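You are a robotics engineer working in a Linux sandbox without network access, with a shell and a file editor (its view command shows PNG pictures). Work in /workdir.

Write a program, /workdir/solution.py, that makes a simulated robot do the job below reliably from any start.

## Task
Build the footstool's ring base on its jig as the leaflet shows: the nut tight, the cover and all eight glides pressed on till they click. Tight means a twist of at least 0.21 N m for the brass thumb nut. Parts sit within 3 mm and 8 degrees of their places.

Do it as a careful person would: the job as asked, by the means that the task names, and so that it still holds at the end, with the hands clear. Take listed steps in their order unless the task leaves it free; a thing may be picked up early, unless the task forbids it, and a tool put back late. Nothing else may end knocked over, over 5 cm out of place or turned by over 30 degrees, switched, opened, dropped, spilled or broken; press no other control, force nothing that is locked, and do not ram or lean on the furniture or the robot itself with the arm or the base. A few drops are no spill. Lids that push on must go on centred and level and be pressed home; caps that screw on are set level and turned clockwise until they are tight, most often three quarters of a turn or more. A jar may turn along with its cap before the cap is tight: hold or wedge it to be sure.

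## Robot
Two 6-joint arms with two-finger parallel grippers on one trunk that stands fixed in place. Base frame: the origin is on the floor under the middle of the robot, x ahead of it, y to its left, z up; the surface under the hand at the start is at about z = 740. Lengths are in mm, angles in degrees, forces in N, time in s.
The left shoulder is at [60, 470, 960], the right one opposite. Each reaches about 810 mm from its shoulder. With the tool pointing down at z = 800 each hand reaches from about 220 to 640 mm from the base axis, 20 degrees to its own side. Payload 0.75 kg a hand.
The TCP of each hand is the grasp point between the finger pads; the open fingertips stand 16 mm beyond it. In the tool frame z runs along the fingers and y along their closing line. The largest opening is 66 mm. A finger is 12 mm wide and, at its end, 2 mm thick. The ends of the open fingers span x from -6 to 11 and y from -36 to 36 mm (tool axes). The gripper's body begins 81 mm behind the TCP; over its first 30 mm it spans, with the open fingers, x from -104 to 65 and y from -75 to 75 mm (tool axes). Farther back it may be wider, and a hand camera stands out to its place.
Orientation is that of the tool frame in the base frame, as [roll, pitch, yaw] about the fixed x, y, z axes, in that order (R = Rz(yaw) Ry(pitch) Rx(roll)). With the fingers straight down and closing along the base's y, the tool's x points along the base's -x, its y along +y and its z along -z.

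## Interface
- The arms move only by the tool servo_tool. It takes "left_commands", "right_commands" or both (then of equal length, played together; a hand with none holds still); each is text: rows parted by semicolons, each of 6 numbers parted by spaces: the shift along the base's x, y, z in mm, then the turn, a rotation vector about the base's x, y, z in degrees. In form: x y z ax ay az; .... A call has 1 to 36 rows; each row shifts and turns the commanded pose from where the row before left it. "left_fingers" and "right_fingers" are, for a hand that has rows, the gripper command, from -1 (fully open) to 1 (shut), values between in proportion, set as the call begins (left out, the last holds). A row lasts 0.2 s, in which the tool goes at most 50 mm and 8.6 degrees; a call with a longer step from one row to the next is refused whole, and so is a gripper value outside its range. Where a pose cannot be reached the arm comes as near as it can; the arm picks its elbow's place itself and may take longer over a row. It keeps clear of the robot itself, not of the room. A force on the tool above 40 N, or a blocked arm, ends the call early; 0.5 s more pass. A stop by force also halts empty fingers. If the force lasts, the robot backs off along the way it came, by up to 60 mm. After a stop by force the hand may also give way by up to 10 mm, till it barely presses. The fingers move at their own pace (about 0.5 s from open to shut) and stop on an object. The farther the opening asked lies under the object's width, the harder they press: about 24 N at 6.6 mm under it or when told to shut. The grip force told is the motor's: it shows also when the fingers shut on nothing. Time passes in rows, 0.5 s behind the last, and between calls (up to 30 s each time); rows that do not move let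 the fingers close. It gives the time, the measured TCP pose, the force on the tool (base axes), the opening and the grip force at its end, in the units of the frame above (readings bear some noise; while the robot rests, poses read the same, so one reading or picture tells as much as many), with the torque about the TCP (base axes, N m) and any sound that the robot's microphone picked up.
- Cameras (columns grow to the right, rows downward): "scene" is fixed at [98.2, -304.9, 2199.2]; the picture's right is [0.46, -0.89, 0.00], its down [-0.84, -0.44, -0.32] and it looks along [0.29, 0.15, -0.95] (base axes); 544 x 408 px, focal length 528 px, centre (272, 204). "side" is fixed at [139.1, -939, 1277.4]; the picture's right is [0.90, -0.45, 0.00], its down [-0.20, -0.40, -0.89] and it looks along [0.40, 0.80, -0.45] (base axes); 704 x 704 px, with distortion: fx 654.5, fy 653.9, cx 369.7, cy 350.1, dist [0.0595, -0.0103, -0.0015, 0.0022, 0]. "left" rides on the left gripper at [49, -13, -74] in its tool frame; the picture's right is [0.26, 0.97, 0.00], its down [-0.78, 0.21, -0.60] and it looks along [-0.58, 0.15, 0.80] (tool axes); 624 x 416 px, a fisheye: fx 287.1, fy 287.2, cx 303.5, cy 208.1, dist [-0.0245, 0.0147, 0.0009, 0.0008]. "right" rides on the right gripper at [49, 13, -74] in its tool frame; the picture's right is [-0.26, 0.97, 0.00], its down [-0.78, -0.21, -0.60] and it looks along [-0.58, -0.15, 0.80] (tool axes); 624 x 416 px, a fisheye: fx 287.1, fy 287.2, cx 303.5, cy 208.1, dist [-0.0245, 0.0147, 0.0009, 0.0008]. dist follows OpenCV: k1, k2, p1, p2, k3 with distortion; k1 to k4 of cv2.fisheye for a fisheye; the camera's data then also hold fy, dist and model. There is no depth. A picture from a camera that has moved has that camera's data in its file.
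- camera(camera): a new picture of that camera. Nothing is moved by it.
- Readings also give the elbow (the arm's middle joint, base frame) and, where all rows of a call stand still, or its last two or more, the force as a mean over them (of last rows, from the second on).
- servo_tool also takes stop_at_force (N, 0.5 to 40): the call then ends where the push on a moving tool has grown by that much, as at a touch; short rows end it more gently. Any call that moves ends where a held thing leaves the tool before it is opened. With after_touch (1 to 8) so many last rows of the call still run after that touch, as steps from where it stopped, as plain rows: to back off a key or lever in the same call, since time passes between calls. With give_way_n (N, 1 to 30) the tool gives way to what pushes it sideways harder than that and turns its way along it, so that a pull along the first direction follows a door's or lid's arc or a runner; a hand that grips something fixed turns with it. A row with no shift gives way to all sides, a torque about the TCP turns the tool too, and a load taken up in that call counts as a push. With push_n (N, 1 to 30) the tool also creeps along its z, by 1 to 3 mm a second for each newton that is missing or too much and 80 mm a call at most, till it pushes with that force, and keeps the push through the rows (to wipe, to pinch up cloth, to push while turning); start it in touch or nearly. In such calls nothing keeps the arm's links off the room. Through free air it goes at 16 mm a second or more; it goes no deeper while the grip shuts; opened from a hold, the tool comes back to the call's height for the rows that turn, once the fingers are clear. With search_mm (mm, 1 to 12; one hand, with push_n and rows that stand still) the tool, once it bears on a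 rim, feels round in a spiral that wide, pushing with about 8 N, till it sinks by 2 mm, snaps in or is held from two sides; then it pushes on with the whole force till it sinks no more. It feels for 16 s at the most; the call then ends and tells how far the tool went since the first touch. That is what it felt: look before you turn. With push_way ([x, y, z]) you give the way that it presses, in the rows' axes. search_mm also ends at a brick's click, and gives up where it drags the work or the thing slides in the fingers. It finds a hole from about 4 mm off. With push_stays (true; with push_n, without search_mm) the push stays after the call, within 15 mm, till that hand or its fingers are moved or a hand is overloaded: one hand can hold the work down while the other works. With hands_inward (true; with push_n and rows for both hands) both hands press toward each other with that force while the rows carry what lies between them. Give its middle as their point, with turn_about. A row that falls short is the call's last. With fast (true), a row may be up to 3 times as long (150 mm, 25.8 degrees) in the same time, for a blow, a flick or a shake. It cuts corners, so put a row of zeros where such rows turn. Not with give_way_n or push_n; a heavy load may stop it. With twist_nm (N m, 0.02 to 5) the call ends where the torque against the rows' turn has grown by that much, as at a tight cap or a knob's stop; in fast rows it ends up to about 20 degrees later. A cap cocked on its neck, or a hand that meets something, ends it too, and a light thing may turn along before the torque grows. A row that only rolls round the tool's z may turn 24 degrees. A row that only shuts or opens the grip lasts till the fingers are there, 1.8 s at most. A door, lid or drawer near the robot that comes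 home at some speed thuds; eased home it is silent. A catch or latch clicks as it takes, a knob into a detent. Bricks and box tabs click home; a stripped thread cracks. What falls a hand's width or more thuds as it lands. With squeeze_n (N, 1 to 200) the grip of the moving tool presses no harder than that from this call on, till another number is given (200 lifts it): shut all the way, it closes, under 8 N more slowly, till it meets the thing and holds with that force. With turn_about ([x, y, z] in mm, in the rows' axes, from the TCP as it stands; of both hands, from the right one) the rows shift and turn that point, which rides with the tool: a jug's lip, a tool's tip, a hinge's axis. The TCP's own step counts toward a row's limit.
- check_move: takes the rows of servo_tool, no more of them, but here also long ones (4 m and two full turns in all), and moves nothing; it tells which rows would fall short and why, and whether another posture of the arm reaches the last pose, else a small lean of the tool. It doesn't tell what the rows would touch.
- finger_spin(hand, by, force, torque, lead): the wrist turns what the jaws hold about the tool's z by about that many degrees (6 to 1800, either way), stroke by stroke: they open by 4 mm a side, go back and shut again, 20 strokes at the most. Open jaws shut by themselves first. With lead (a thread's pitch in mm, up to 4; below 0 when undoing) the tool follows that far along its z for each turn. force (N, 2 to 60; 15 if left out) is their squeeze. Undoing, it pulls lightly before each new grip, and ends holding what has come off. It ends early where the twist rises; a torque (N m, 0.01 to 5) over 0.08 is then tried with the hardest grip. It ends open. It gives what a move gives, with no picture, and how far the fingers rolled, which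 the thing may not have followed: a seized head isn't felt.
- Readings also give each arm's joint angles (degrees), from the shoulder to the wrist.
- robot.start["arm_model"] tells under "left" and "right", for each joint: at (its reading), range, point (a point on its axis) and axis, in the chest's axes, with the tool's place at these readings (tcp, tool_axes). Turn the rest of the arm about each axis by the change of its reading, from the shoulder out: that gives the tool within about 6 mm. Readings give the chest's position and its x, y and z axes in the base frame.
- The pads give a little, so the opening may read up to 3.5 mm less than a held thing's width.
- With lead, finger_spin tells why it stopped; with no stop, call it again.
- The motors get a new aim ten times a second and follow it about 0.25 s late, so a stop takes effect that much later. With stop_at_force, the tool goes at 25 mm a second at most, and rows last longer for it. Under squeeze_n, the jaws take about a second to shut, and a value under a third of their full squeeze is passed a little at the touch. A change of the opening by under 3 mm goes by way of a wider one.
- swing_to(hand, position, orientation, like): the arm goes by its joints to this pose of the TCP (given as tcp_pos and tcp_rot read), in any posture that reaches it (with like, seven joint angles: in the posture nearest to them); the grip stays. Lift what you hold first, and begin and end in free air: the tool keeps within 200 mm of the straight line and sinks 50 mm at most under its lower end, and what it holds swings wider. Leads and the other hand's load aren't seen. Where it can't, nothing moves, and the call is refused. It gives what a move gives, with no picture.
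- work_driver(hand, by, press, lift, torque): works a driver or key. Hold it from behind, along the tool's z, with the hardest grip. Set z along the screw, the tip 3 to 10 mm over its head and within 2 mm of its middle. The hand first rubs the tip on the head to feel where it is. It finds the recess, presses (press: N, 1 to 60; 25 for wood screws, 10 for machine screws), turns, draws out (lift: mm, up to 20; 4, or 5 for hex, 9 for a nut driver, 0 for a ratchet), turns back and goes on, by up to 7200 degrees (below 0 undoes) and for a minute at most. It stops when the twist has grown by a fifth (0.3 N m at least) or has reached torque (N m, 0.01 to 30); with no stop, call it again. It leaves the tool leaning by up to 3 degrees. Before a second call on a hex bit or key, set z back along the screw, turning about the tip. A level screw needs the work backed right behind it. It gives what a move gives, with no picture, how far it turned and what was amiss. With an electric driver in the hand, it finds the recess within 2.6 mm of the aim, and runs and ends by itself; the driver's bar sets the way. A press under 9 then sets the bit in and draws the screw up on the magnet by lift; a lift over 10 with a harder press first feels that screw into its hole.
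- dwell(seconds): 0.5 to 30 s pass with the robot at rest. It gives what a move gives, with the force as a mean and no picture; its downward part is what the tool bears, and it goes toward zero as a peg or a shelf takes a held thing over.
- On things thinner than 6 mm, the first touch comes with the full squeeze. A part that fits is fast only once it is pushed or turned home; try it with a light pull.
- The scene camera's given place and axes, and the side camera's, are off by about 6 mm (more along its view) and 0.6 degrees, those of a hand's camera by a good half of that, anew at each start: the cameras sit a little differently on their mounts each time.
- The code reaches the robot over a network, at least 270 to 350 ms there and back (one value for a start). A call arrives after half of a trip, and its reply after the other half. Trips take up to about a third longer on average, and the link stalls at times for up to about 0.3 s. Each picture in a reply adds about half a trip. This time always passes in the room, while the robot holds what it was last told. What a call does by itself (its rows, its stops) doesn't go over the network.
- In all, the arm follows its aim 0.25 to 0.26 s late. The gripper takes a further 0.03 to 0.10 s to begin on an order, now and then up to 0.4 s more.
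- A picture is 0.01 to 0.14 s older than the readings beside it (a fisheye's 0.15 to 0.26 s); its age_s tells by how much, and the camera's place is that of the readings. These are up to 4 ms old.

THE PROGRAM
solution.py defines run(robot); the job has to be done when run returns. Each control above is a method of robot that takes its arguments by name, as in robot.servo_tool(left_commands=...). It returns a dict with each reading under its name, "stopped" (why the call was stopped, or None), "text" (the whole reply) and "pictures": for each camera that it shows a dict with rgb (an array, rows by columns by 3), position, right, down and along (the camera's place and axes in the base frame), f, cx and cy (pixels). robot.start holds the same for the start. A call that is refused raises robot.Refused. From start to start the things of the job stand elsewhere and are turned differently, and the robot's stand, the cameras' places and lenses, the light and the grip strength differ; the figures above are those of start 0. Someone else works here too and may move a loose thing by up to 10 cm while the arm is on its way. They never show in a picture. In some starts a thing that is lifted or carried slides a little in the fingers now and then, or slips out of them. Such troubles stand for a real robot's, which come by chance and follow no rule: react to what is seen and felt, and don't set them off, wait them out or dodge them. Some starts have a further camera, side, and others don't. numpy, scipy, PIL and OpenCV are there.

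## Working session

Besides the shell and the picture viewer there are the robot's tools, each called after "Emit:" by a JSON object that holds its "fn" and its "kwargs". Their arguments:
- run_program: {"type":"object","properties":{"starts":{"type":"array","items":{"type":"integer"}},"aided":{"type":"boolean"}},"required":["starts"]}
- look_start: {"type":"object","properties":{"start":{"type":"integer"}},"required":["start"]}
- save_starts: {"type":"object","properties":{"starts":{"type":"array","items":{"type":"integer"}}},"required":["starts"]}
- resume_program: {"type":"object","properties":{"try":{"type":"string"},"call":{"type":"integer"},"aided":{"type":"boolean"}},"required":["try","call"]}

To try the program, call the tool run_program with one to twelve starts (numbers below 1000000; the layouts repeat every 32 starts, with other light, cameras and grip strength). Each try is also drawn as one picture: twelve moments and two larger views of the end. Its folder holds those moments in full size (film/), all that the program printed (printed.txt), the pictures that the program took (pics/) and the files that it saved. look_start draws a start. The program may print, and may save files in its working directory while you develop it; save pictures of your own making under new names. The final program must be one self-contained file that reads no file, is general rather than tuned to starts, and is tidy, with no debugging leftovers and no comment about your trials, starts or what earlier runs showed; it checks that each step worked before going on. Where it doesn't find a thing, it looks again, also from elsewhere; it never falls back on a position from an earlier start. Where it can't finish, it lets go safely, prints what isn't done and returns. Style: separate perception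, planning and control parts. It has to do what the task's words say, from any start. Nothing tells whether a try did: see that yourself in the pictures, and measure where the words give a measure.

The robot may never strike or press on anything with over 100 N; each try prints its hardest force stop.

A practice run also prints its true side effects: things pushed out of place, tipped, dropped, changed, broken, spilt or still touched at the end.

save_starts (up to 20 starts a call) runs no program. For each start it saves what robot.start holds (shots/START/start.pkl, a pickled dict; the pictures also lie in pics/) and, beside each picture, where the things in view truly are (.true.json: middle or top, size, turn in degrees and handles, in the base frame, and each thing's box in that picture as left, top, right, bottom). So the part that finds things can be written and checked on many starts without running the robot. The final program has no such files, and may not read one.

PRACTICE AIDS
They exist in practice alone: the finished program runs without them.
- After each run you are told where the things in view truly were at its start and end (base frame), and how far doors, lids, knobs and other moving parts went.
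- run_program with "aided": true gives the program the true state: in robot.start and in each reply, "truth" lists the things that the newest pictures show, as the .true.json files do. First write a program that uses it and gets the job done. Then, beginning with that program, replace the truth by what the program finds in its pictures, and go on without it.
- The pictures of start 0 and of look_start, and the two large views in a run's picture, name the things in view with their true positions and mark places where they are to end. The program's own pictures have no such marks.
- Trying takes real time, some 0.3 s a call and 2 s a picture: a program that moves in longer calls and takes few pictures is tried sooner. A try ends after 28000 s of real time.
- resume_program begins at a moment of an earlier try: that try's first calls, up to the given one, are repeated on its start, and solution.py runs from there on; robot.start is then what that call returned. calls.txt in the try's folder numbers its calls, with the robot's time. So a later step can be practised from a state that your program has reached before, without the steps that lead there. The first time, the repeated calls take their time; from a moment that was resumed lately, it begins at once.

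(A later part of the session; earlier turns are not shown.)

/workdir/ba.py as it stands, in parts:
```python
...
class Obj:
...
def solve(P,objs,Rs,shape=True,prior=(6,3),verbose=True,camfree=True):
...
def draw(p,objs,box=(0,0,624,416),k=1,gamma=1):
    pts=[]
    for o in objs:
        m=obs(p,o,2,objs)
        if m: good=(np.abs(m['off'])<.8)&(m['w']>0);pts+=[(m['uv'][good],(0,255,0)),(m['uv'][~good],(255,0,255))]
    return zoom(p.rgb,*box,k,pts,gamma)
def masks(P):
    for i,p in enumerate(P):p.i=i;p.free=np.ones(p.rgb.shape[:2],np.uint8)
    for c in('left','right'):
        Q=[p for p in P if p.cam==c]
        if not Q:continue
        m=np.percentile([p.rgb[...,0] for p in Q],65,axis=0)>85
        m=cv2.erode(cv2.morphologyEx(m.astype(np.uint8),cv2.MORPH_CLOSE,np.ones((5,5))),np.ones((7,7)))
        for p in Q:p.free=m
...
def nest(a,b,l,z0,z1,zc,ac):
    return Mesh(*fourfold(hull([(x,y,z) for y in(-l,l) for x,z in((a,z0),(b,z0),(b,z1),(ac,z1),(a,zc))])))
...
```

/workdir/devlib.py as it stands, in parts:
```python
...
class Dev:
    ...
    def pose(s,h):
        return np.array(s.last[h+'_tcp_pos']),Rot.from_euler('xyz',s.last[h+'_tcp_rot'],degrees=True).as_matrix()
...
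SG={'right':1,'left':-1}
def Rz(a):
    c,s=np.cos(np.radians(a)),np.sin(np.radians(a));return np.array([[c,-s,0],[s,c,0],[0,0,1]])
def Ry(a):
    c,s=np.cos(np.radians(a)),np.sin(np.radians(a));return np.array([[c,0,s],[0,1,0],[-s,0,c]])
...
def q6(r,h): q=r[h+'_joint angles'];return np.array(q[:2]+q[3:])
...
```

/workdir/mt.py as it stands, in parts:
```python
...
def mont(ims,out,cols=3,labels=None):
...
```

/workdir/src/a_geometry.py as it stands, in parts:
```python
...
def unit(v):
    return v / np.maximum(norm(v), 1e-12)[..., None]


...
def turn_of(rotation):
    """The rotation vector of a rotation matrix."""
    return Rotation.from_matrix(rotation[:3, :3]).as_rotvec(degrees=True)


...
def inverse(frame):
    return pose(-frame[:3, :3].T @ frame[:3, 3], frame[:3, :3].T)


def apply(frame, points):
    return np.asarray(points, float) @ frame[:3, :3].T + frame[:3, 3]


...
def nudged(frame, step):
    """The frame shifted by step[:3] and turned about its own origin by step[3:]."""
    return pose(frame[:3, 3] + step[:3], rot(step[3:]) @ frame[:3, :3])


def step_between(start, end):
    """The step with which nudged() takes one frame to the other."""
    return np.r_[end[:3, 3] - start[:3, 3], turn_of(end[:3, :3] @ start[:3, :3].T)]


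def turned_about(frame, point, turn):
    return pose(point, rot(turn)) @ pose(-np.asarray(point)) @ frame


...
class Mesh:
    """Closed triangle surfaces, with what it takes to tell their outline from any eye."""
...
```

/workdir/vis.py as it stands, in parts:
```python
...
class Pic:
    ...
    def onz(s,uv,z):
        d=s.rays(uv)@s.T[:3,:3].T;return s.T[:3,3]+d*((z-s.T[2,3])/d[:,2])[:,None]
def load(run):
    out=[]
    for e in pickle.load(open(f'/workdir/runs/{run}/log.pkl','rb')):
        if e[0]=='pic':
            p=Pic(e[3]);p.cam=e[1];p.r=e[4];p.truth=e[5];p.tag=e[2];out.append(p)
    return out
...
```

View /workdir/v/a.png

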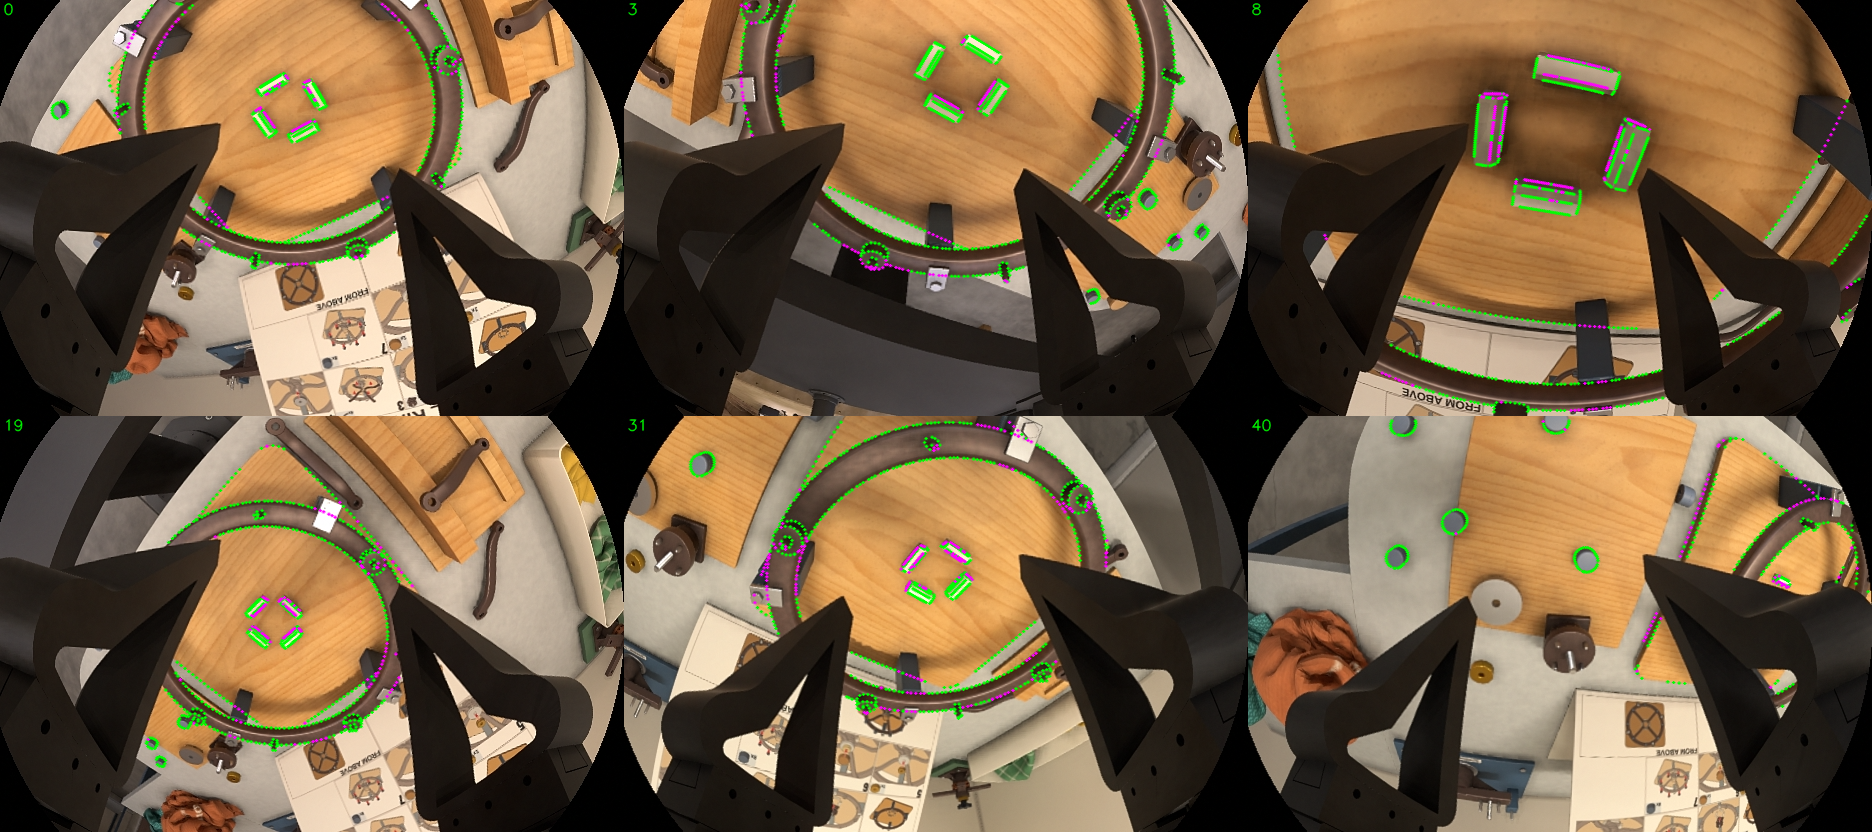

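```bash
cd /workdir; cat > t.py <<'E'
from ba import *
from devlib import q6
np.set_printoptions(suppress=True,precision=1,linewidth=170)
P=load('006_start5');masks(P)
objs,Ts=pickle.load(open('v/ba.pkl','rb'))
for p,T in zip(P,Ts):p.T=T
Q=P[:20]+P[23:25]+P[31:41]
objs[1].par.update(z0=754,zc=760,ac=30);objs[1].free='a b l z1 zc ac'.split();objs[1].mesh=nest(**objs[1].par)
for i,j in((12,10),(13,11),(15,11),(6,5),(36,35),(23,24)):P[i].T=P[i].read@inverse(P[j].read)@P[j].T
solve([P[i] for i in(12,13,15,6,36,23)],objs,[20,14,14,10,10,6,6,4],shape=False)
objs[0].free+=['pr','ph','pt']
solve(Q,objs,[4,3,3,3,2,2])
for p in Q:
    h=p.cam;T=pose(p.r[h+'_tcp_pos'],Rotation.from_euler('xyz',p.r[h+'_tcp_rot'],degrees=True).as_matrix())
    Tt=p.T@inverse(p.read)@T;E=inverse(T)@Tt
    print(p.i,'%.2f'%(p.n/p.ss),q6(p.r,h),'base',step_between(T,Tt),'tool',E[:3,3],turn_of(E))
print(P[40].onz([[195,222],[375,225],[447,3],[225,3]],749)-[464,74,0],P[39].onz([[298,50],[75,158]],749)-[464,74,0])
print(P[19].onz([[523,72],[444,155]],746)-[464,74,0],P[24].onz([[175,68],[533,175]],746)-[464,74,0],P[20].onz([[212,234],[252,234],[163,2],[227,2]],797)-[464,74,0],P[20].onz([[378,196],[390,2],[418,2]],757)-[464,74,0])
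print(P[0].onz([[112,45],[122,20],[145,32],[136,55]],838)-[464,74,0],P[17].onz([[450,95],[485,76],[507,120]],838)-[464,74,0])
pickle.dump((objs,[p.T for p in P]),open('v/ba1.pkl','wb'))
E
time python3 t.py | sed 's/np.float64//g'
```

```text
{'ring': 0.52, 'nest': 1.12, 'plate': 0.59, 'glide': 1.08} {'left': (-0.0), 'right': (-0.0)}
{'ring': 0.2, 'nest': 0.17, 'plate': 0.23, 'glide': 0.16} {'left': (-0.06), 'right': (-0.13)}
ring [464.  74.   0.] [0. 0. 0.] ro=157.30, ri=133.63, z0=818.40, z1=834.00, c=3.72, rp=145.46, pr=3.38, ph=848.85, pt=0.78, br=10.88, bh=843.90
nest [464.  74.   0.] [0. 0. 0.] a=25.70, b=35.99, l=15.91, z1=764.64, zc=760.43, ac=28.39
plate [464.  74.   0.] [0. 0. 0.] z1=753.32, r=24.40
0 0.79 [42.9 35.5 52.7  1.3 92.8  0. ] base [-0.2 -4.8 -0.6 -0.  -2.2 -2. ] tool [-3.1 -3.6  0.6] [-1.5 -1.6  2. ]
1 0.82 [ 43.6  42.3  50.3   1.1  89.  -30.3] base [-0.8 -5.7 -1.  -0.  -2.2 -2. ] tool [-5.2 -2.3  1. ] [-2.1 -0.6  2. ]
2 0.85 [44.  42.4 52.2  0.1 86.4 59.6] base [ 1.5 -3.8 -0.5  0.3 -2.4 -2.2] tool [-0.4 -4.1  0.5] [ 0.3 -2.4  2.2]
3 0.83 [  44.    43.8   47.5    0.1   91.4 -119.7] base [-2.6 -2.9 -1.   0.2 -1.7 -2.1] tool [-3.3  2.1  1. ] [-0.2  1.8  2. ]
4 0.83 [ 44.5  42.6  49.8  -1.1  89.3 159.9] base [-0.6 -1.4 -0.7  0.6 -1.9 -2.2] tool [1.  1.2 0.7] [2.1 0.3 2.1]
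5 0.91 [44.3 33.7 75.5  1.5 52.5 -1. ] base [-1.2 -6.3  1.5  0.3 -2.6 -2.5] tool [-3.8 -5.3 -0.2] [-1.1 -1.6  3. ]
6 0.83 [ 43.1  16.4 110.5   3.9  19.7  -4. ] base [-3.2 -7.1  2.6  0.5 -2.7 -2.7] tool [-3.6 -7.4 -0.6] [-0.3 -1.6  3.5]
7 0.84 [43.8 51.2 52.1  1.1 76.8 -1. ] base [-0.1 -6.  -1.   0.  -2.2 -2.4] tool [-4.1 -4.3  1. ] [-1.5 -1.5  2.5]
8 0.85 [44.1 53.1 54.5  0.5 72.1 43.1] base [ 1.1 -5.1 -1.   0.2 -2.3 -2.6] tool [-1.2 -5.1  1. ] [-0.2 -2.3  2.6]
9 0.91 [ 44.2  51.4  43.1   0.6  88.  -90.1] base [-2.8 -4.5 -0.8  0.1 -1.8 -2.2] tool [-5.2  1.1  0.8] [-1.2  1.4  2.1]
10 0.77 [30.8 56.2 32.8  1.1 91.9 -0.8] base [ 0.8 -4.3 -0.6  0.8 -2.2 -1.9] tool [-3.  -3.3  0.6] [-1.8 -1.5  1.9]
11 0.79 [30.4 26.5 93.7  2.9 30.3 -3.1] base [-1.6 -5.7  2.4  1.1 -2.6 -2.5] tool [-2.5 -5.7 -1.2] [-0.8 -1.6  3.4]
12 0.77 [43.4 21.9 96.1  1.2 62.9 -1.5] base [ 0.5 -5.4 -0.8 -0.  -2.1 -2.7] tool [-4.1 -3.5  0.8] [-1.5 -1.5  2.7]
13 0.82 [ 43.1   2.5 130.7   5.   17.   -5.3] base [-3.  -6.6  2.8  0.4 -2.5 -2.8] tool [-3.4 -6.8 -1.1] [-0.4 -1.5  3.5]
14 0.73 [32.2 28.9 83.5  1.2 68.2 -1.1] base [ 1.2 -4.1 -0.7  0.5 -2.2 -2.7] tool [-3.3 -2.8  0.8] [-1.6 -1.5  2.7]
15 0.79 [ 32.   10.5 119.7   4.1  19.8  -4.2] base [-1.7 -6.1  2.3  0.9 -2.6 -2.9] tool [-2.8 -6.1 -1. ] [-0.4 -1.6  3.6]
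16 0.72 [55.3 29.1 82.9  1.1 68.8 -1.4] base [-1.  -6.6 -0.7 -0.5 -2.1 -2.6] tool [-5.  -4.5  0.7] [-1.5 -1.5  2.6]
17 0.80 [36.3 49.1 51.7  1.5 50.2 -1.3] base [-1.  -6.3  2.1  0.9 -2.7 -2.2] tool [-3.6 -5.6 -0.3] [-1.  -1.5  3.1]
18 0.89 [36.3 42.9 39.3  1.1 89.8 -1. ] base [ 0.5 -4.7  0.5  0.6 -2.4 -1.8] tool [-3.3 -3.5  0. ] [-1.7 -1.5  2.1]
19 0.81 [ 37.7  23.9  66.    1.2 101.6 -19.9] base [ 0.1 -4.4 -1.7  0.1 -2.1 -1.9] tool [-4.1 -2.1  1.2] [-2.1 -0.9  1.6]
23 0.60 [ 13.2  23.3 100.2   1.   57.9 -77.7] base [-0.8 -1.9 -0.7  1.  -1.6 -2.8] tool [-1.9 -0.8  0.7] [-1.5  1.   2.8]
24 0.80 [ 27.1  16.7 108.8   1.3  55.5 -51.8] base [-0.3 -4.  -1.   0.4 -1.8 -2.9] tool [-3.9 -1.1  1. ] [-1.9  0.1  2.9]
31 0.81 [53.8 42.  47.9  0.8 80.6  0. ] base [  1.2 -14.7   2.7   0.6   4.2  -0.7] tool [10.6 -9.6 -4.7] [-3.5  2.   1.3]
32 0.81 [53.4 41.6 59.3  0.8 50.6 -0.4] base [  3.7 -14.5  -1.4   0.5   4.2  -1.2] tool [  8.9 -11.6  -3.3] [-2.7  2.   2.8]
33 0.87 [53.3 44.4 65.4  1.9 25.3 -1.9] base [  7.3 -14.4  -4.4   0.5   4.1  -1.4] tool [  8.2 -14.5  -2.2] [-1.5  2.   3.5]
34 0.79 [ 53.4  41.1  62.5   1.7  64.8 -60.7] base [  5.7 -13.4   2.3   0.3   4.5  -1.3] tool [14.1 -0.4 -4. ] [-3.8 -1.8  2.1]
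35 0.87 [54.4 44.4 52.3 -0.4 83.6 59.8] base [ -2.  -10.2   4.8   0.3   3.9  -1.1] tool [  0.9 -10.4  -4.7] [0.1 3.9 1.1]
36 0.14 [ 54.8  46.2  49.1  -1.3  86.8 160.2] base [-7.7  5.6  9.4  1.2  0.2 -0.3] tool [ 3.  -8.9 -9.6] [0.6 1.  0.3]
37 0.77 [45.2 43.1 61.4  0.7 66.9 -0.5] base [ -0.  -12.7   1.6   1.1   4.1  -1.4] tool [ 8.8 -8.9 -3. ] [-3.4  2.1  2. ]
38 0.86 [54.8 43.5 59.4  0.9 78.  -0.5] base [  1.1 -13.4   4.8   0.4   4.2  -1.3] tool [10.4 -8.5 -4.8] [-3.7  2.1  1.3]
39 0.86 [52.  23.8 69.7  0.6 87.5 -0.4] base [ -0.5 -13.7   4.2   0.7   4.2  -0.9] tool [11.2 -7.9 -4.1] [-3.7  2.   0.9]
40 0.83 [29.3 20.3 84.4  0.7 76.2 -0.6] base [-4.2 -7.4  2.5  1.8  3.5 -1.5] tool [ 7.4 -4.3 -2.4] [-3.3  2.1  1.5]
[[ 150.1 -413.9  749. ]
 [ 111.8 -197.6  749. ]
 [-158.1 -205.   749. ]
 [ -94.7 -409.7  749. ]] [[-153.3 -201.   749. ]
 [ 123.8 -401.8  749. ]]
[[ 97.6 397.7 746. ]
 [109.3 213.9 746. ]] [[-153.3  205.5  746. ]
 [ 154.5  256.6  746. ]] [[ 85.  233.5 797. ]
 [ 83.4 262.8 797. ]
 [-66.5 224.1 797. ]
 [-60.8 258.6 797. ]] [[ 75.9 355.8 757. ]
 [-67.5 347.2 757. ]
 [-70.9 365.5 757. ]]
[[-152.3  -73.6  838. ]
 [-161.6  -52.6  838. ]
 [-138.2  -42.5  838. ]
 [-128.9  -60.9  838. ]] [[135.6  47.7 838. ]
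 [127.7  62.4 838. ]
 [154.9  74.2 838. ]]
real	0m5.492s
user	0m5.179s
sys	0m0.284s
```

```bash
cd /workdir; cat >> ba.py <<'E'
def rack(x0,x1,y0,y1,z1,bx0,bx1,a0,a1,az,b0,b1,bz): return Mesh(box((x0,x1),(y0,y1),(740,z1)),box((bx0,bx1),(a0,a1),(z1,az)),box((bx0,bx1),(b0,b1),(z1,bz)))
def tpose(t,c,sgn=1):
    R=rot(UP*t['yaw'])@rot(EY*t['tilt']*sgn);return pose(t['centre']-R@c,R)
E
cat > t.py <<'E'
from ba import *
np.set_printoptions(suppress=True,precision=1,linewidth=170)
P=load('006_start5');masks(P)
objs,Ts=pickle.load(open('v/ba1.pkl','rb'))
for p,T in zip(P,Ts):p.T=p.prior=T
J=objs[0].T
gp=objs[3].par
for o in objs[3:]:o.par=gp
for i,j in[(i,14) for i in(20,21,22,25,26,27)]+[(i,40) for i in range(41,53)]:P[i].T=P[i].prior=P[i].read@inverse(P[j].read)@P[j].T
for i,j in((36,35),(44,40),(45,40)):
    h='right';c=np.array(P[i].r[h+'_tcp_pos']);E=P[j].T@inverse(P[j].read);P[i].T=P[i].prior=turned_about(P[i].read,c,turn_of(E));P[i].T[:3,3]+=[-3,-8,3]
hp=dict(b=25,bh=8,nr=18,f0=27,f1=37,fr=28,pd=20,pr=2.5,ph=43,pt=.7,ptop=47,sr=4,top=69)
lp=dict(L=125,r0=8.5,h0=12,i0=3.2,r1=11,z1=40,h1=50,i1=4.2,c=3,**{f'z_{i}':z for i,z in enumerate([6,8,15,25,35,43,45])},**{f'w{i}':w for i,w in enumerate([6,9,9,8,7])},**{f't{i}':5. for i in range(5)})
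H=pose((577,-197,749),rot(UP*-172))
new=[Obj('tray',tray,dict(x0=-155,x1=118,y0=-405,y1=-200,z1=749),J,'wood',sp=.02),
 Obj('rack',rack,dict(x0=-153,x1=108,y0=207,y1=395,z1=746,bx0=-143,bx1=90,a0=228,a1=260,az=797,b0=350,b1=368,bz=757),J,'wood',sp=.02),
 Obj('clip',clips,dict(a=143,b=170,w=10,z0=834,z1=837,ang=22.5),J,'any'),
 Obj('post',posts,dict(a=135,b=170,w=11,z0=754,z1=818,ang=22.5),J,'dark'),
 Obj('hub',hub,hp,H,'dark',sp=.008),Obj('stud',stud,hp,H,'any',sp=.008),
 Obj('disc',washer,dict(r=27,h=8,ri=4.5),pose((547,-281,755)),'blue'),
 Obj('nut',washer,dict(r=16,h=12,ri=4.2,c=1),pose((660,-288,740)),'wood',sp=.008),
 Obj('cover',puck,dict(r=21.5,h=21,c=3),pose((324,-367,740)),'wood')]
for c,y,t in(((469,373,782),-90,0),((623,345,750),-49,22),((357,451,756),-105,16),((358,252,752),1,201)):
    new.append(Obj('leg',leg,lp,tpose(dict(centre=c,yaw=y,tilt=t),vec(63.7,0,25)),'dark',sp=.008,only=[0,1,2,3,4,10,11,12,13,14,15,18,19,20,21,22,23,24,25,26,27]))
objs+=new
for o in new:o.occ=o.name in('rack','hub','post','clip','stud')
Q=P[:28]+P[31:53]
N={o.name:o for o in objs}
N['tray'].free='x0 x1 y0 y1'.split();N['rack'].free='x0 x1 y0 y1'.split()
for o in new[-4:]:o.dof=range(6)
for n in('hub','disc','nut','cover'):N[n].dof=[0,1]
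N['hub'].dof=[0,1,5]
fr=[o.free for o in objs[:3]]
for o in objs[:3]:o.free=[]
solve(P[:20]+P[23:25]+P[31:41],objs,[10,10,8,6,6,4,4,3],prior=(2,1),verbose=False)
solve(P[20:28]+P[41:53],objs,[16,14,10,10,6,6,4],shape=False,prior=(3,1))
pickle.dump((objs,[p.T for p in P],fr),open('v/ba2.pkl','wb'))
print([(p.i,round(p.n/p.ss,2)) for p in Q])
idx=[19,21,26,42,44,47]
mont([draw(P[i],objs) for i in idx],'v/a.png',3,idx)
E
time python3 t.py | sed 's/np.float64//g'
```

```text
{'ring': 0.52, 'nest': 0.74, 'plate': 1.52, 'rack': 0.63, 'clip': 1.45, 'post': 0.56, 'leg': 1.28, 'glide': 1.02, 'tray': 0.78, 'hub': 1.36, 'disc': 0.69, 'nut': 0.74, 'cover': 0.72, 'stud': 1.98} {'left': (0.02), 'right': (-0.02)}
[(0, (0.6)), (1, (0.63)), (2, (0.53)), (3, (0.62)), (4, (0.55)), (5, (0.66)), (6, (0.63)), (7, (0.65)), (8, (0.62)), (9, (0.76)), (10, (0.54)), (11, (0.52)), (12, (0.57)), (13, (0.6)), (14, (0.52)), (15, (0.53)), (16, (0.62)), (17, (0.6)), (18, (0.73)), (19, (0.65)), (20, (0.27)), (21, (0.23)), (22, (0.21)), (23, (0.29)), (24, (0.38)), (25, (0.28)), (26, (0.29)), (27, (0.23)), (31, (0.65)), (32, (0.59)), (33, (0.65)), (34, (0.68)), (35, (0.64)), (36, (0.64)), (37, (0.62)), (38, (0.68)), (39, (0.7)), (40, (0.65)), (41, (0.27)), (42, (0.08)), (43, (0.12)), (44, (0.26)), (45, (0.24)), (46, (0.28)), (47, (0.02)), (48, (0.12)), (49, (0.32)), (50, (0.06)), (51, (0.4)), (52, (0.32))]
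real	0m20.384s
user	0m19.939s
sys	0m0.379s
```

View /workdir/v/a.png

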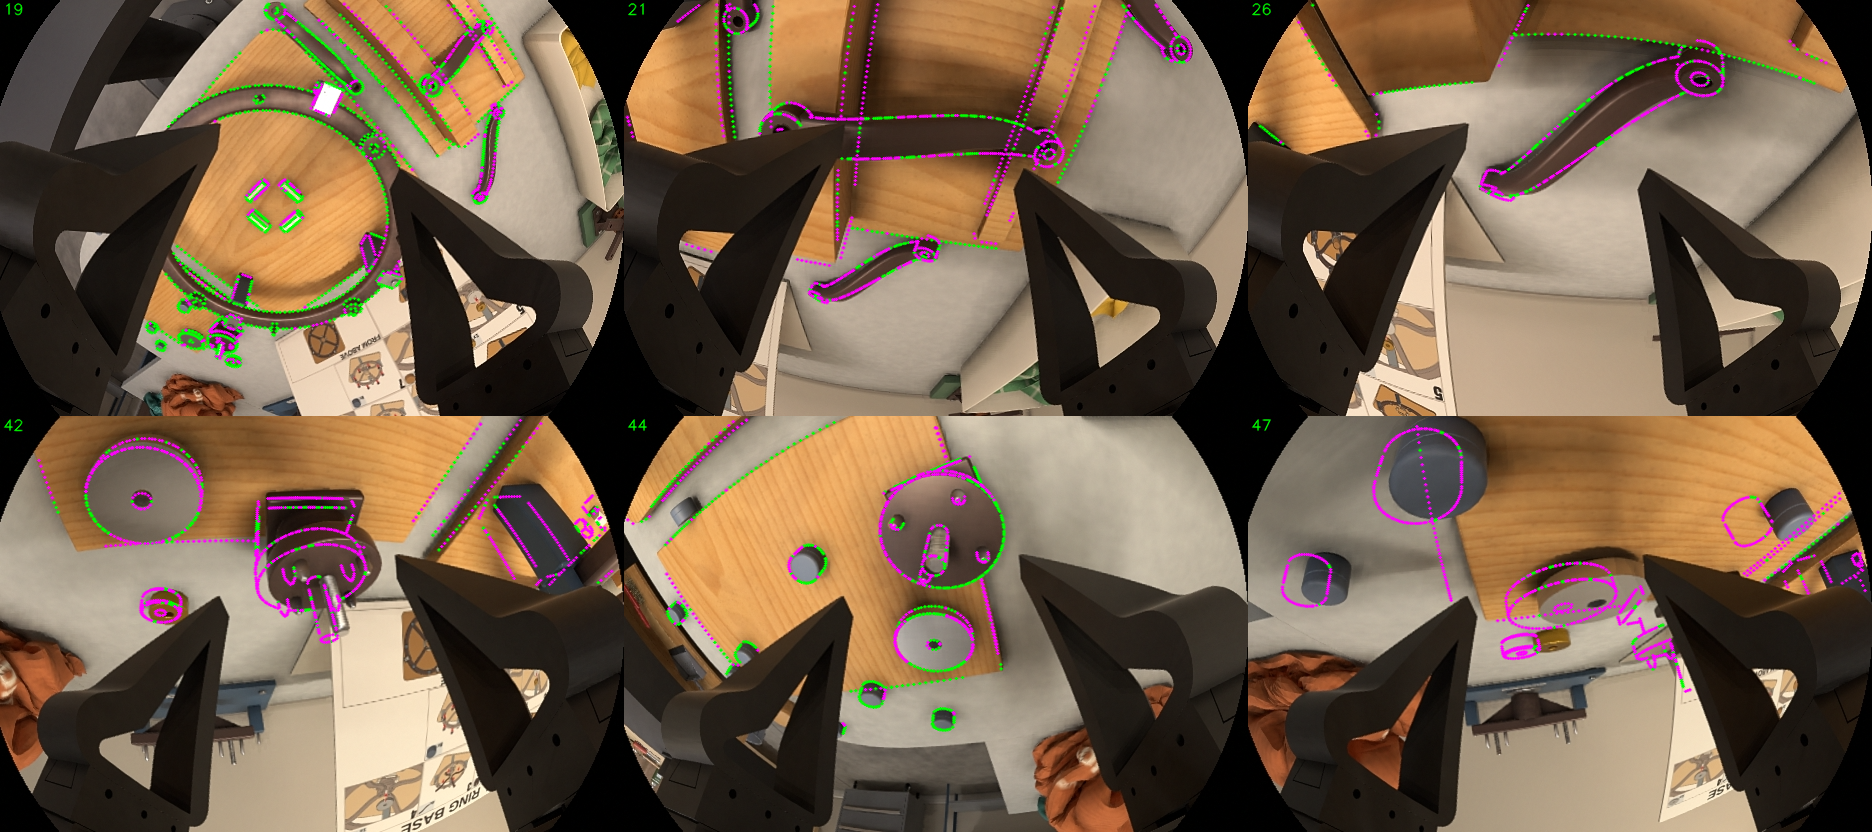

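```bash
cd /workdir; cat >> ba.py <<'E'
from devlib import q6,fk,ik,SG,Rz,Ry
def chain(h,q):
    s=SG[h];S=np.array([60,-470*s,960.]);R1=Rz(s*q[0])
    E=S+R1@Ry(q[1])@[60,0,300];R3=R1@Ry(q[1]+q[2]);W=E+300*R3[:,2];R4=R3@Rz(s*q[3]);R=R4@Ry(q[4])@Rz(s*q[5])
    return np.array([S,S,E,W,W,W]),np.array([s*UP,R1[:,1],R1[:,1],s*R3[:,2],R4[:,1],s*R[:,2]]),pose(W+200*R[:,2],R)
def grav(h,q):
    pts,ax,T=chain(h,q);S,_,E,W=pts[:4]
    ms=[((S+E)/2+.15*(E-S),.8,1),(E+.55*(W-E),.75,2),(W+70*T[:3,2],.7,4),(apply(T,(-60,0,-110)),.15,5)]
    return np.array([sum(ax[j]@np.cross(c-pts[j],[0,0,-9.81*m]) for c,m,k in ms if k>=j) for j in range(6)])/1000
def basis(p,extra=()):
    h=p.cam;q=q6(p.r,h);pts,ax,T=chain(h,q);c=p.read[:3,3]
    J=np.r_[np.radians(np.cross(ax,c-pts)).T,ax.T];R=T[:3,:3];g=grav(h,q)
    B=[J,np.kron(np.eye(2),R)];sg=[2.]*6+[2.]*3+[.3]*3
    if 'g' in extra:B.append((J*g)[:,[1,2,4]]);sg+=[.3,.5,1]
    if 'b' in extra:B.append(J*p.dir);sg+=[.3]*6
    if 's' in extra:B.append((J*np.tanh(g/.05))[:,3:]);sg+=[.3]*3
    if 'l' in extra:
        B.append(np.r_[np.array([unit(pts[2]-pts[1]),unit(pts[3]-pts[2])]).T,np.zeros((3,2))]);sg+=[1.5]*2
    if 'w' in extra:
        B.append(np.r_[np.c_[np.eye(3),np.radians(np.cross(np.eye(3),c-pts[0])).T],np.c_[np.zeros((3,3)),np.eye(3)]]);sg+=[1.5]*3+[.3]*3
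    return np.hstack(B),np.array(sg)
def kfit(Q,extra=(),s=(.5,.15)):
    W=1/np.repeat(s,3);A=np.vstack([basis(p,extra)[0]*W[:,None] for p in Q]);sg=basis(Q[0],extra)[1]
    y=np.concatenate([step_between(p.read,p.T)*W for p in Q]);x=np.linalg.solve(A.T@A+np.diag(1/sg**2),A.T@y)
    return x,(y-A@x).reshape(-1,6)/W
E
cat > t.py <<'E'
from ba import *
np.set_printoptions(suppress=True,precision=2,linewidth=170)
P=load('006_start5');masks(P)
objs,Ts,fr=pickle.load(open('v/ba2.pkl','rb'))
for p,T in zip(P,Ts):p.T=T
N={o.name:o for o in objs}
for Q,Z in((P[:20],P[:28]),(P[31:41],P[31:53])):
    x,r=kfit(Q,'g');print(x,r.std(0))
    for p in Z:
        p.prior=nudged(p.read,basis(p,'g')[0]@x)
        if p not in Q:p.T=p.prior
Q=P[:28]+P[31:53]
N['rack'].free='x0 x1 y0 y1 z1 bx0 bx1 a0 a1 az b0 b1 bz'.split()
N['clip'].free='a b w z1'.split();N['post'].free='a b w'.split()
N['hub'].free='b bh nr f0 f1'.split()
N['leg'].free=[k for k in N['leg'].par if k not in('c','h1','r1')]
solve(Q,objs,[8,8,6,6,6,4,4,4,3],prior=(1,.3),verbose=False)
for o,f in zip(objs,fr):o.free=f
N['hub'].free+='fr pd pr ph pt ptop'.split();N['stud'].free=['sr','top'];N['stud'].T=N['hub'].T;N['disc'].free=['r','ri','h'];N['nut'].free=['r','ri','h'];N['cover'].free=['r','h','c'];N['leg'].free+=['c','h1','r1']
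for o in objs:
    if o.name=='glide':o.free=['r','h','c'];o.dof=[0,1]
    if o.name=='leg':o.free=N['leg'].free
solve(Q,objs,[4,4,3,3,3,2,2,2,2],prior=(1.5,.5))
pickle.dump((objs,[p.T for p in P]),open('v/ba3.pkl','wb'))
print([(p.i,round(p.n/p.ss,2)) for p in Q])
idx=[23,21,26,42,43,47]
mont([draw(P[i],objs,(100,0,520,280),1.5,.7) for i in idx],'v/a.png',3,idx)
for Q in(P[:28],P[31:53]):
  for ex in('','g','gs','gl','gw'):
    x,r=kfit(Q,ex);print(ex,x,r.std(0))
E
time python3 t.py | sed 's/np.float64//g'
```

```text
[ 0.89 -0.74 -0.17 -1.64 -1.5  -1.13 -1.28 -1.2   1.88 -0.05 -0.4   0.04  0.01  0.29  0.26] [0.49 1.04 0.39 0.12 0.15 0.06]
[-1.97  1.77 -1.72  3.46  3.23 -1.25  4.11 -1.33 -1.06 -0.44 -0.34  0.   -0.16  0.13  0.28] [1.21 1.21 0.54 0.24 0.25 0.12]
{'ring': 0.2, 'nest': 0.17, 'plate': 0.28, 'glide': 0.14, 'tray': 0.43, 'rack': 0.25, 'clip': 0.39, 'post': 0.35, 'hub': 0.33, 'stud': 0.65, 'nut': 0.36, 'leg': 0.29, 'disc': 0.14, 'cover': 0.14} {'left': (-0.13), 'right': (-0.2)}
ring [464.  74.   0.] [0. 0. 0.] ro=157.30, ri=133.58, z0=818.30, z1=833.90, c=3.65, rp=145.43, pr=3.43, ph=848.54, pt=0.94, br=10.93, bh=843.83
nest [464.  74.   0.] [0. 0. 0.] a=25.64, b=35.98, l=15.92, z1=764.59, zc=760.21, ac=28.38
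plate [464.  74.   0.] [0. 0. 0.] z1=753.20, r=24.83
glide [ 359.  -261.6  749. ] [0. 0. 0.] r=10.84, h=14.18, c=1.55
glide [ 518.1 -399.1  740. ] [0. 0. 0.] r=10.84, h=14.18, c=1.55
glide [ 469.7 -334.5  749. ] [0. 0. 0.] r=10.84, h=14.18, c=1.55
glide [ 377.8 -406.2  740. ] [0. 0. 0.] r=10.84, h=14.18, c=1.55
glide [ 311.2 -286.3  749. ] [0. 0. 0.] r=10.84, h=14.18, c=1.55
glide [ 272.6 -192.1  740. ] [0. 0. 0.] r=10.84, h=14.18, c=1.55
glide [ 483.8 -201.1  749. ] [0. 0. 0.] r=10.84, h=14.18, c=1.55
tray [464.  74.   0.] [0. 0. 0.] x0=-154.53, x1=123.46, y0=-408.85, y1=-200.87
rack [464.  74.   0.] [0. 0. 0.] x0=-154.76, x1=104.15, y0=205.52, y1=395.04, z1=747.29, bx0=-140.14, bx1=89.92, a0=227.33, a1=257.90, az=795.30, b0=351.83, b1=374.07, bz=754.75
clip [464.  74.   0.] [0. 0. 0.] a=141.79, b=170.33, w=8.66, z1=837.59
post [464.  74.   0.] [0. 0. 0.] a=132.01, b=169.89, w=11.69
hub [ 576.6 -197.2  749. ] [  -0.    -0.  -172.4] b=24.47, bh=6.74, nr=19.65, f0=24.96, f1=39.06, fr=27.90, pd=19.57, pr=2.89, ph=43.13, pt=0.40, ptop=46.77
stud [ 576.9 -197.5  749. ] [  -0.    -0.  -172.2] sr=3.61, top=67.46
disc [ 546.5 -280.9  755. ] [0. 0. 0.] r=26.93, h=7.83, ri=4.56
nut [ 659.  -288.1  740. ] [0. 0. 0.] r=15.74, h=12.56, ri=4.76
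cover [ 324.1 -366.2  740. ] [0. 0. 0.] r=21.43, h=20.04, c=4.84
leg [469.3 437.5 755.6] [  0.1  -0.3 -90. ] L=125.40, r0=8.61, h0=9.73, i0=4.05, r1=11.05, z1=39.75, h1=49.62, i1=4.43, c=1.74, z_0=4.79, z_1=9.30, z_2=15.68, z_3=27.78, z_4=39.35, z_5=44.59, z_6=43.86, w0=5.45, w1=8.52, w2=8.23, w3=8.16, w4=8.48, t0=10.88, t1=5.65, t2=4.14, t3=4.85, t4=4.55
leg [574.1 393.7 746. ] [ -2.2  22.1 -46.1] L=125.40, r0=8.61, h0=9.73, i0=4.05, r1=11.05, z1=39.75, h1=49.62, i1=4.43, c=1.74, z_0=4.79, z_1=9.30, z_2=15.68, z_3=27.78, z_4=39.35, z_5=44.59, z_6=43.86, w0=5.45, w1=8.52, w2=8.23, w3=8.16, w4=8.48, t0=10.88, t1=5.65, t2=4.14, t3=4.85, t4=4.55
leg [376.  516.9 742.8] [  12.2    9.1 -105.9] L=125.40, r0=8.61, h0=9.73, i0=4.05, r1=11.05, z1=39.75, h1=49.62, i1=4.43, c=1.74, z_0=4.79, z_1=9.30, z_2=15.68, z_3=27.78, z_4=39.35, z_5=44.59, z_6=43.86, w0=5.45, w1=8.52, w2=8.23, w3=8.16, w4=8.48, t0=10.88, t1=5.65, t2=4.14, t3=4.85, t4=4.55
leg [425.8 252.6 751.2] [   0.9 -159.    -0.9] L=125.40, r0=8.61, h0=9.73, i0=4.05, r1=11.05, z1=39.75, h1=49.62, i1=4.43, c=1.74, z_0=4.79, z_1=9.30, z_2=15.68, z_3=27.78, z_4=39.35, z_5=44.59, z_6=43.86, w0=5.45, w1=8.52, w2=8.23, w3=8.16, w4=8.48, t0=10.88, t1=5.65, t2=4.14, t3=4.85, t4=4.55
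[(0, (0.73)), (1, (0.76)), (2, (0.79)), (3, (0.8)), (4, (0.78)), (5, (0.84)), (6, (0.78)), (7, (0.83)), (8, (0.86)), (9, (0.87)), (10, (0.75)), (11, (0.75)), (12, (0.78)), (13, (0.78)), (14, (0.72)), (15, (0.76)), (16, (0.73)), (17, (0.75)), (18, (0.83)), (19, (0.79)), (20, (0.68)), (21, (0.65)), (22, (0.69)), (23, (0.66)), (24, (0.71)), (25, (0.66)), (26, (0.63)), (27, (0.61)), (31, (0.8)), (32, (0.79)), (33, (0.86)), (34, (0.78)), (35, (0.81)), (36, (0.77)), (37, (0.74)), (38, (0.82)), (39, (0.81)), (40, (0.75)), (41, (0.69)), (42, (0.67)), (43, (0.26)), (44, (0.76)), (45, (0.67)), (46, (0.76)), (47, (0.78)), (48, (0.6)), (49, (0.83)), (50, (0.75)), (51, (0.86)), (52, (0.71))]
 [ 0.87 -0.51  0.87 -1.65 -1.53 -1.18 -1.37 -0.88  1.26 -0.04 -0.36  0.02] [0.48 1.18 0.37 0.15 0.08 0.05]
g [ 0.87 -0.78  0.84 -1.65 -1.53 -1.18 -1.38 -0.85  1.59 -0.04 -0.34  0.02  0.03  0.02  0.04] [0.48 1.19 0.26 0.15 0.08 0.05]
gs [ 0.87 -0.79  0.85 -1.65 -1.53 -1.18 -1.26 -0.82  1.54 -0.05 -0.28  0.02  0.03  0.01  0.11 -0.05 -0.07  0.09] [0.47 1.19 0.25 0.14 0.09 0.05]
gl [ 0.86 -0.77  1.27 -1.65 -1.42 -1.17 -1.54 -0.9  -0.22 -0.04 -0.26  0.03  0.07 -0.25 -0.06 -2.18 -0.29] [0.37 1.06 0.23 0.14 0.07 0.05]
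gw [ 0.51 -0.28  0.13 -1.67 -1.19 -1.46 -1.69 -0.84 -0.38  0.03 -0.26  0.06  0.01 -0.07 -0.08 -4.56 -0.68 -1.85  0.13  0.19 -0.01] [0.24 0.36 0.2  0.1  0.05 0.05]
 [-1.82  0.56 -1.38  3.39  3.15 -1.07  3.85 -1.67 -1.31 -0.45 -0.14 -0.02] [1.12 2.14 1.21 0.3  0.2  0.25]
g [-1.82  0.76 -1.46  3.4   3.13 -1.08  3.74 -1.68 -1.25 -0.44 -0.21 -0.02 -0.02  0.02  0.4 ] [1.05 2.15 1.21 0.31 0.18 0.24]
gs [-1.82  0.77 -1.45  3.41  3.14 -1.08  3.12 -1.67 -1.1  -0.44 -0.49 -0.03 -0.02  0.02  0.19  0.2   0.32 -0.05] [1.03 2.14 1.21 0.3  0.2  0.24]
gl [-1.82  0.82 -1.5   3.4   2.99 -1.09  3.71 -1.7  -0.47 -0.44 -0.29 -0.02 -0.06  0.18  0.51  1.46  0.44] [0.94 2.11 1.2  0.32 0.19 0.25]
gw [-1.12 -0.6  -0.33  3.13  2.71 -0.44  3.67 -1.21 -1.74 -0.2  -0.21  0.03  0.    0.07 -0.04  7.14 -2.58 -1.12  0.08  0.54 -0.03] [0.45 1.05 0.71 0.25 0.12 0.26]
real	0m44.179s
user	0m43.659s
sys	0m0.433s
```

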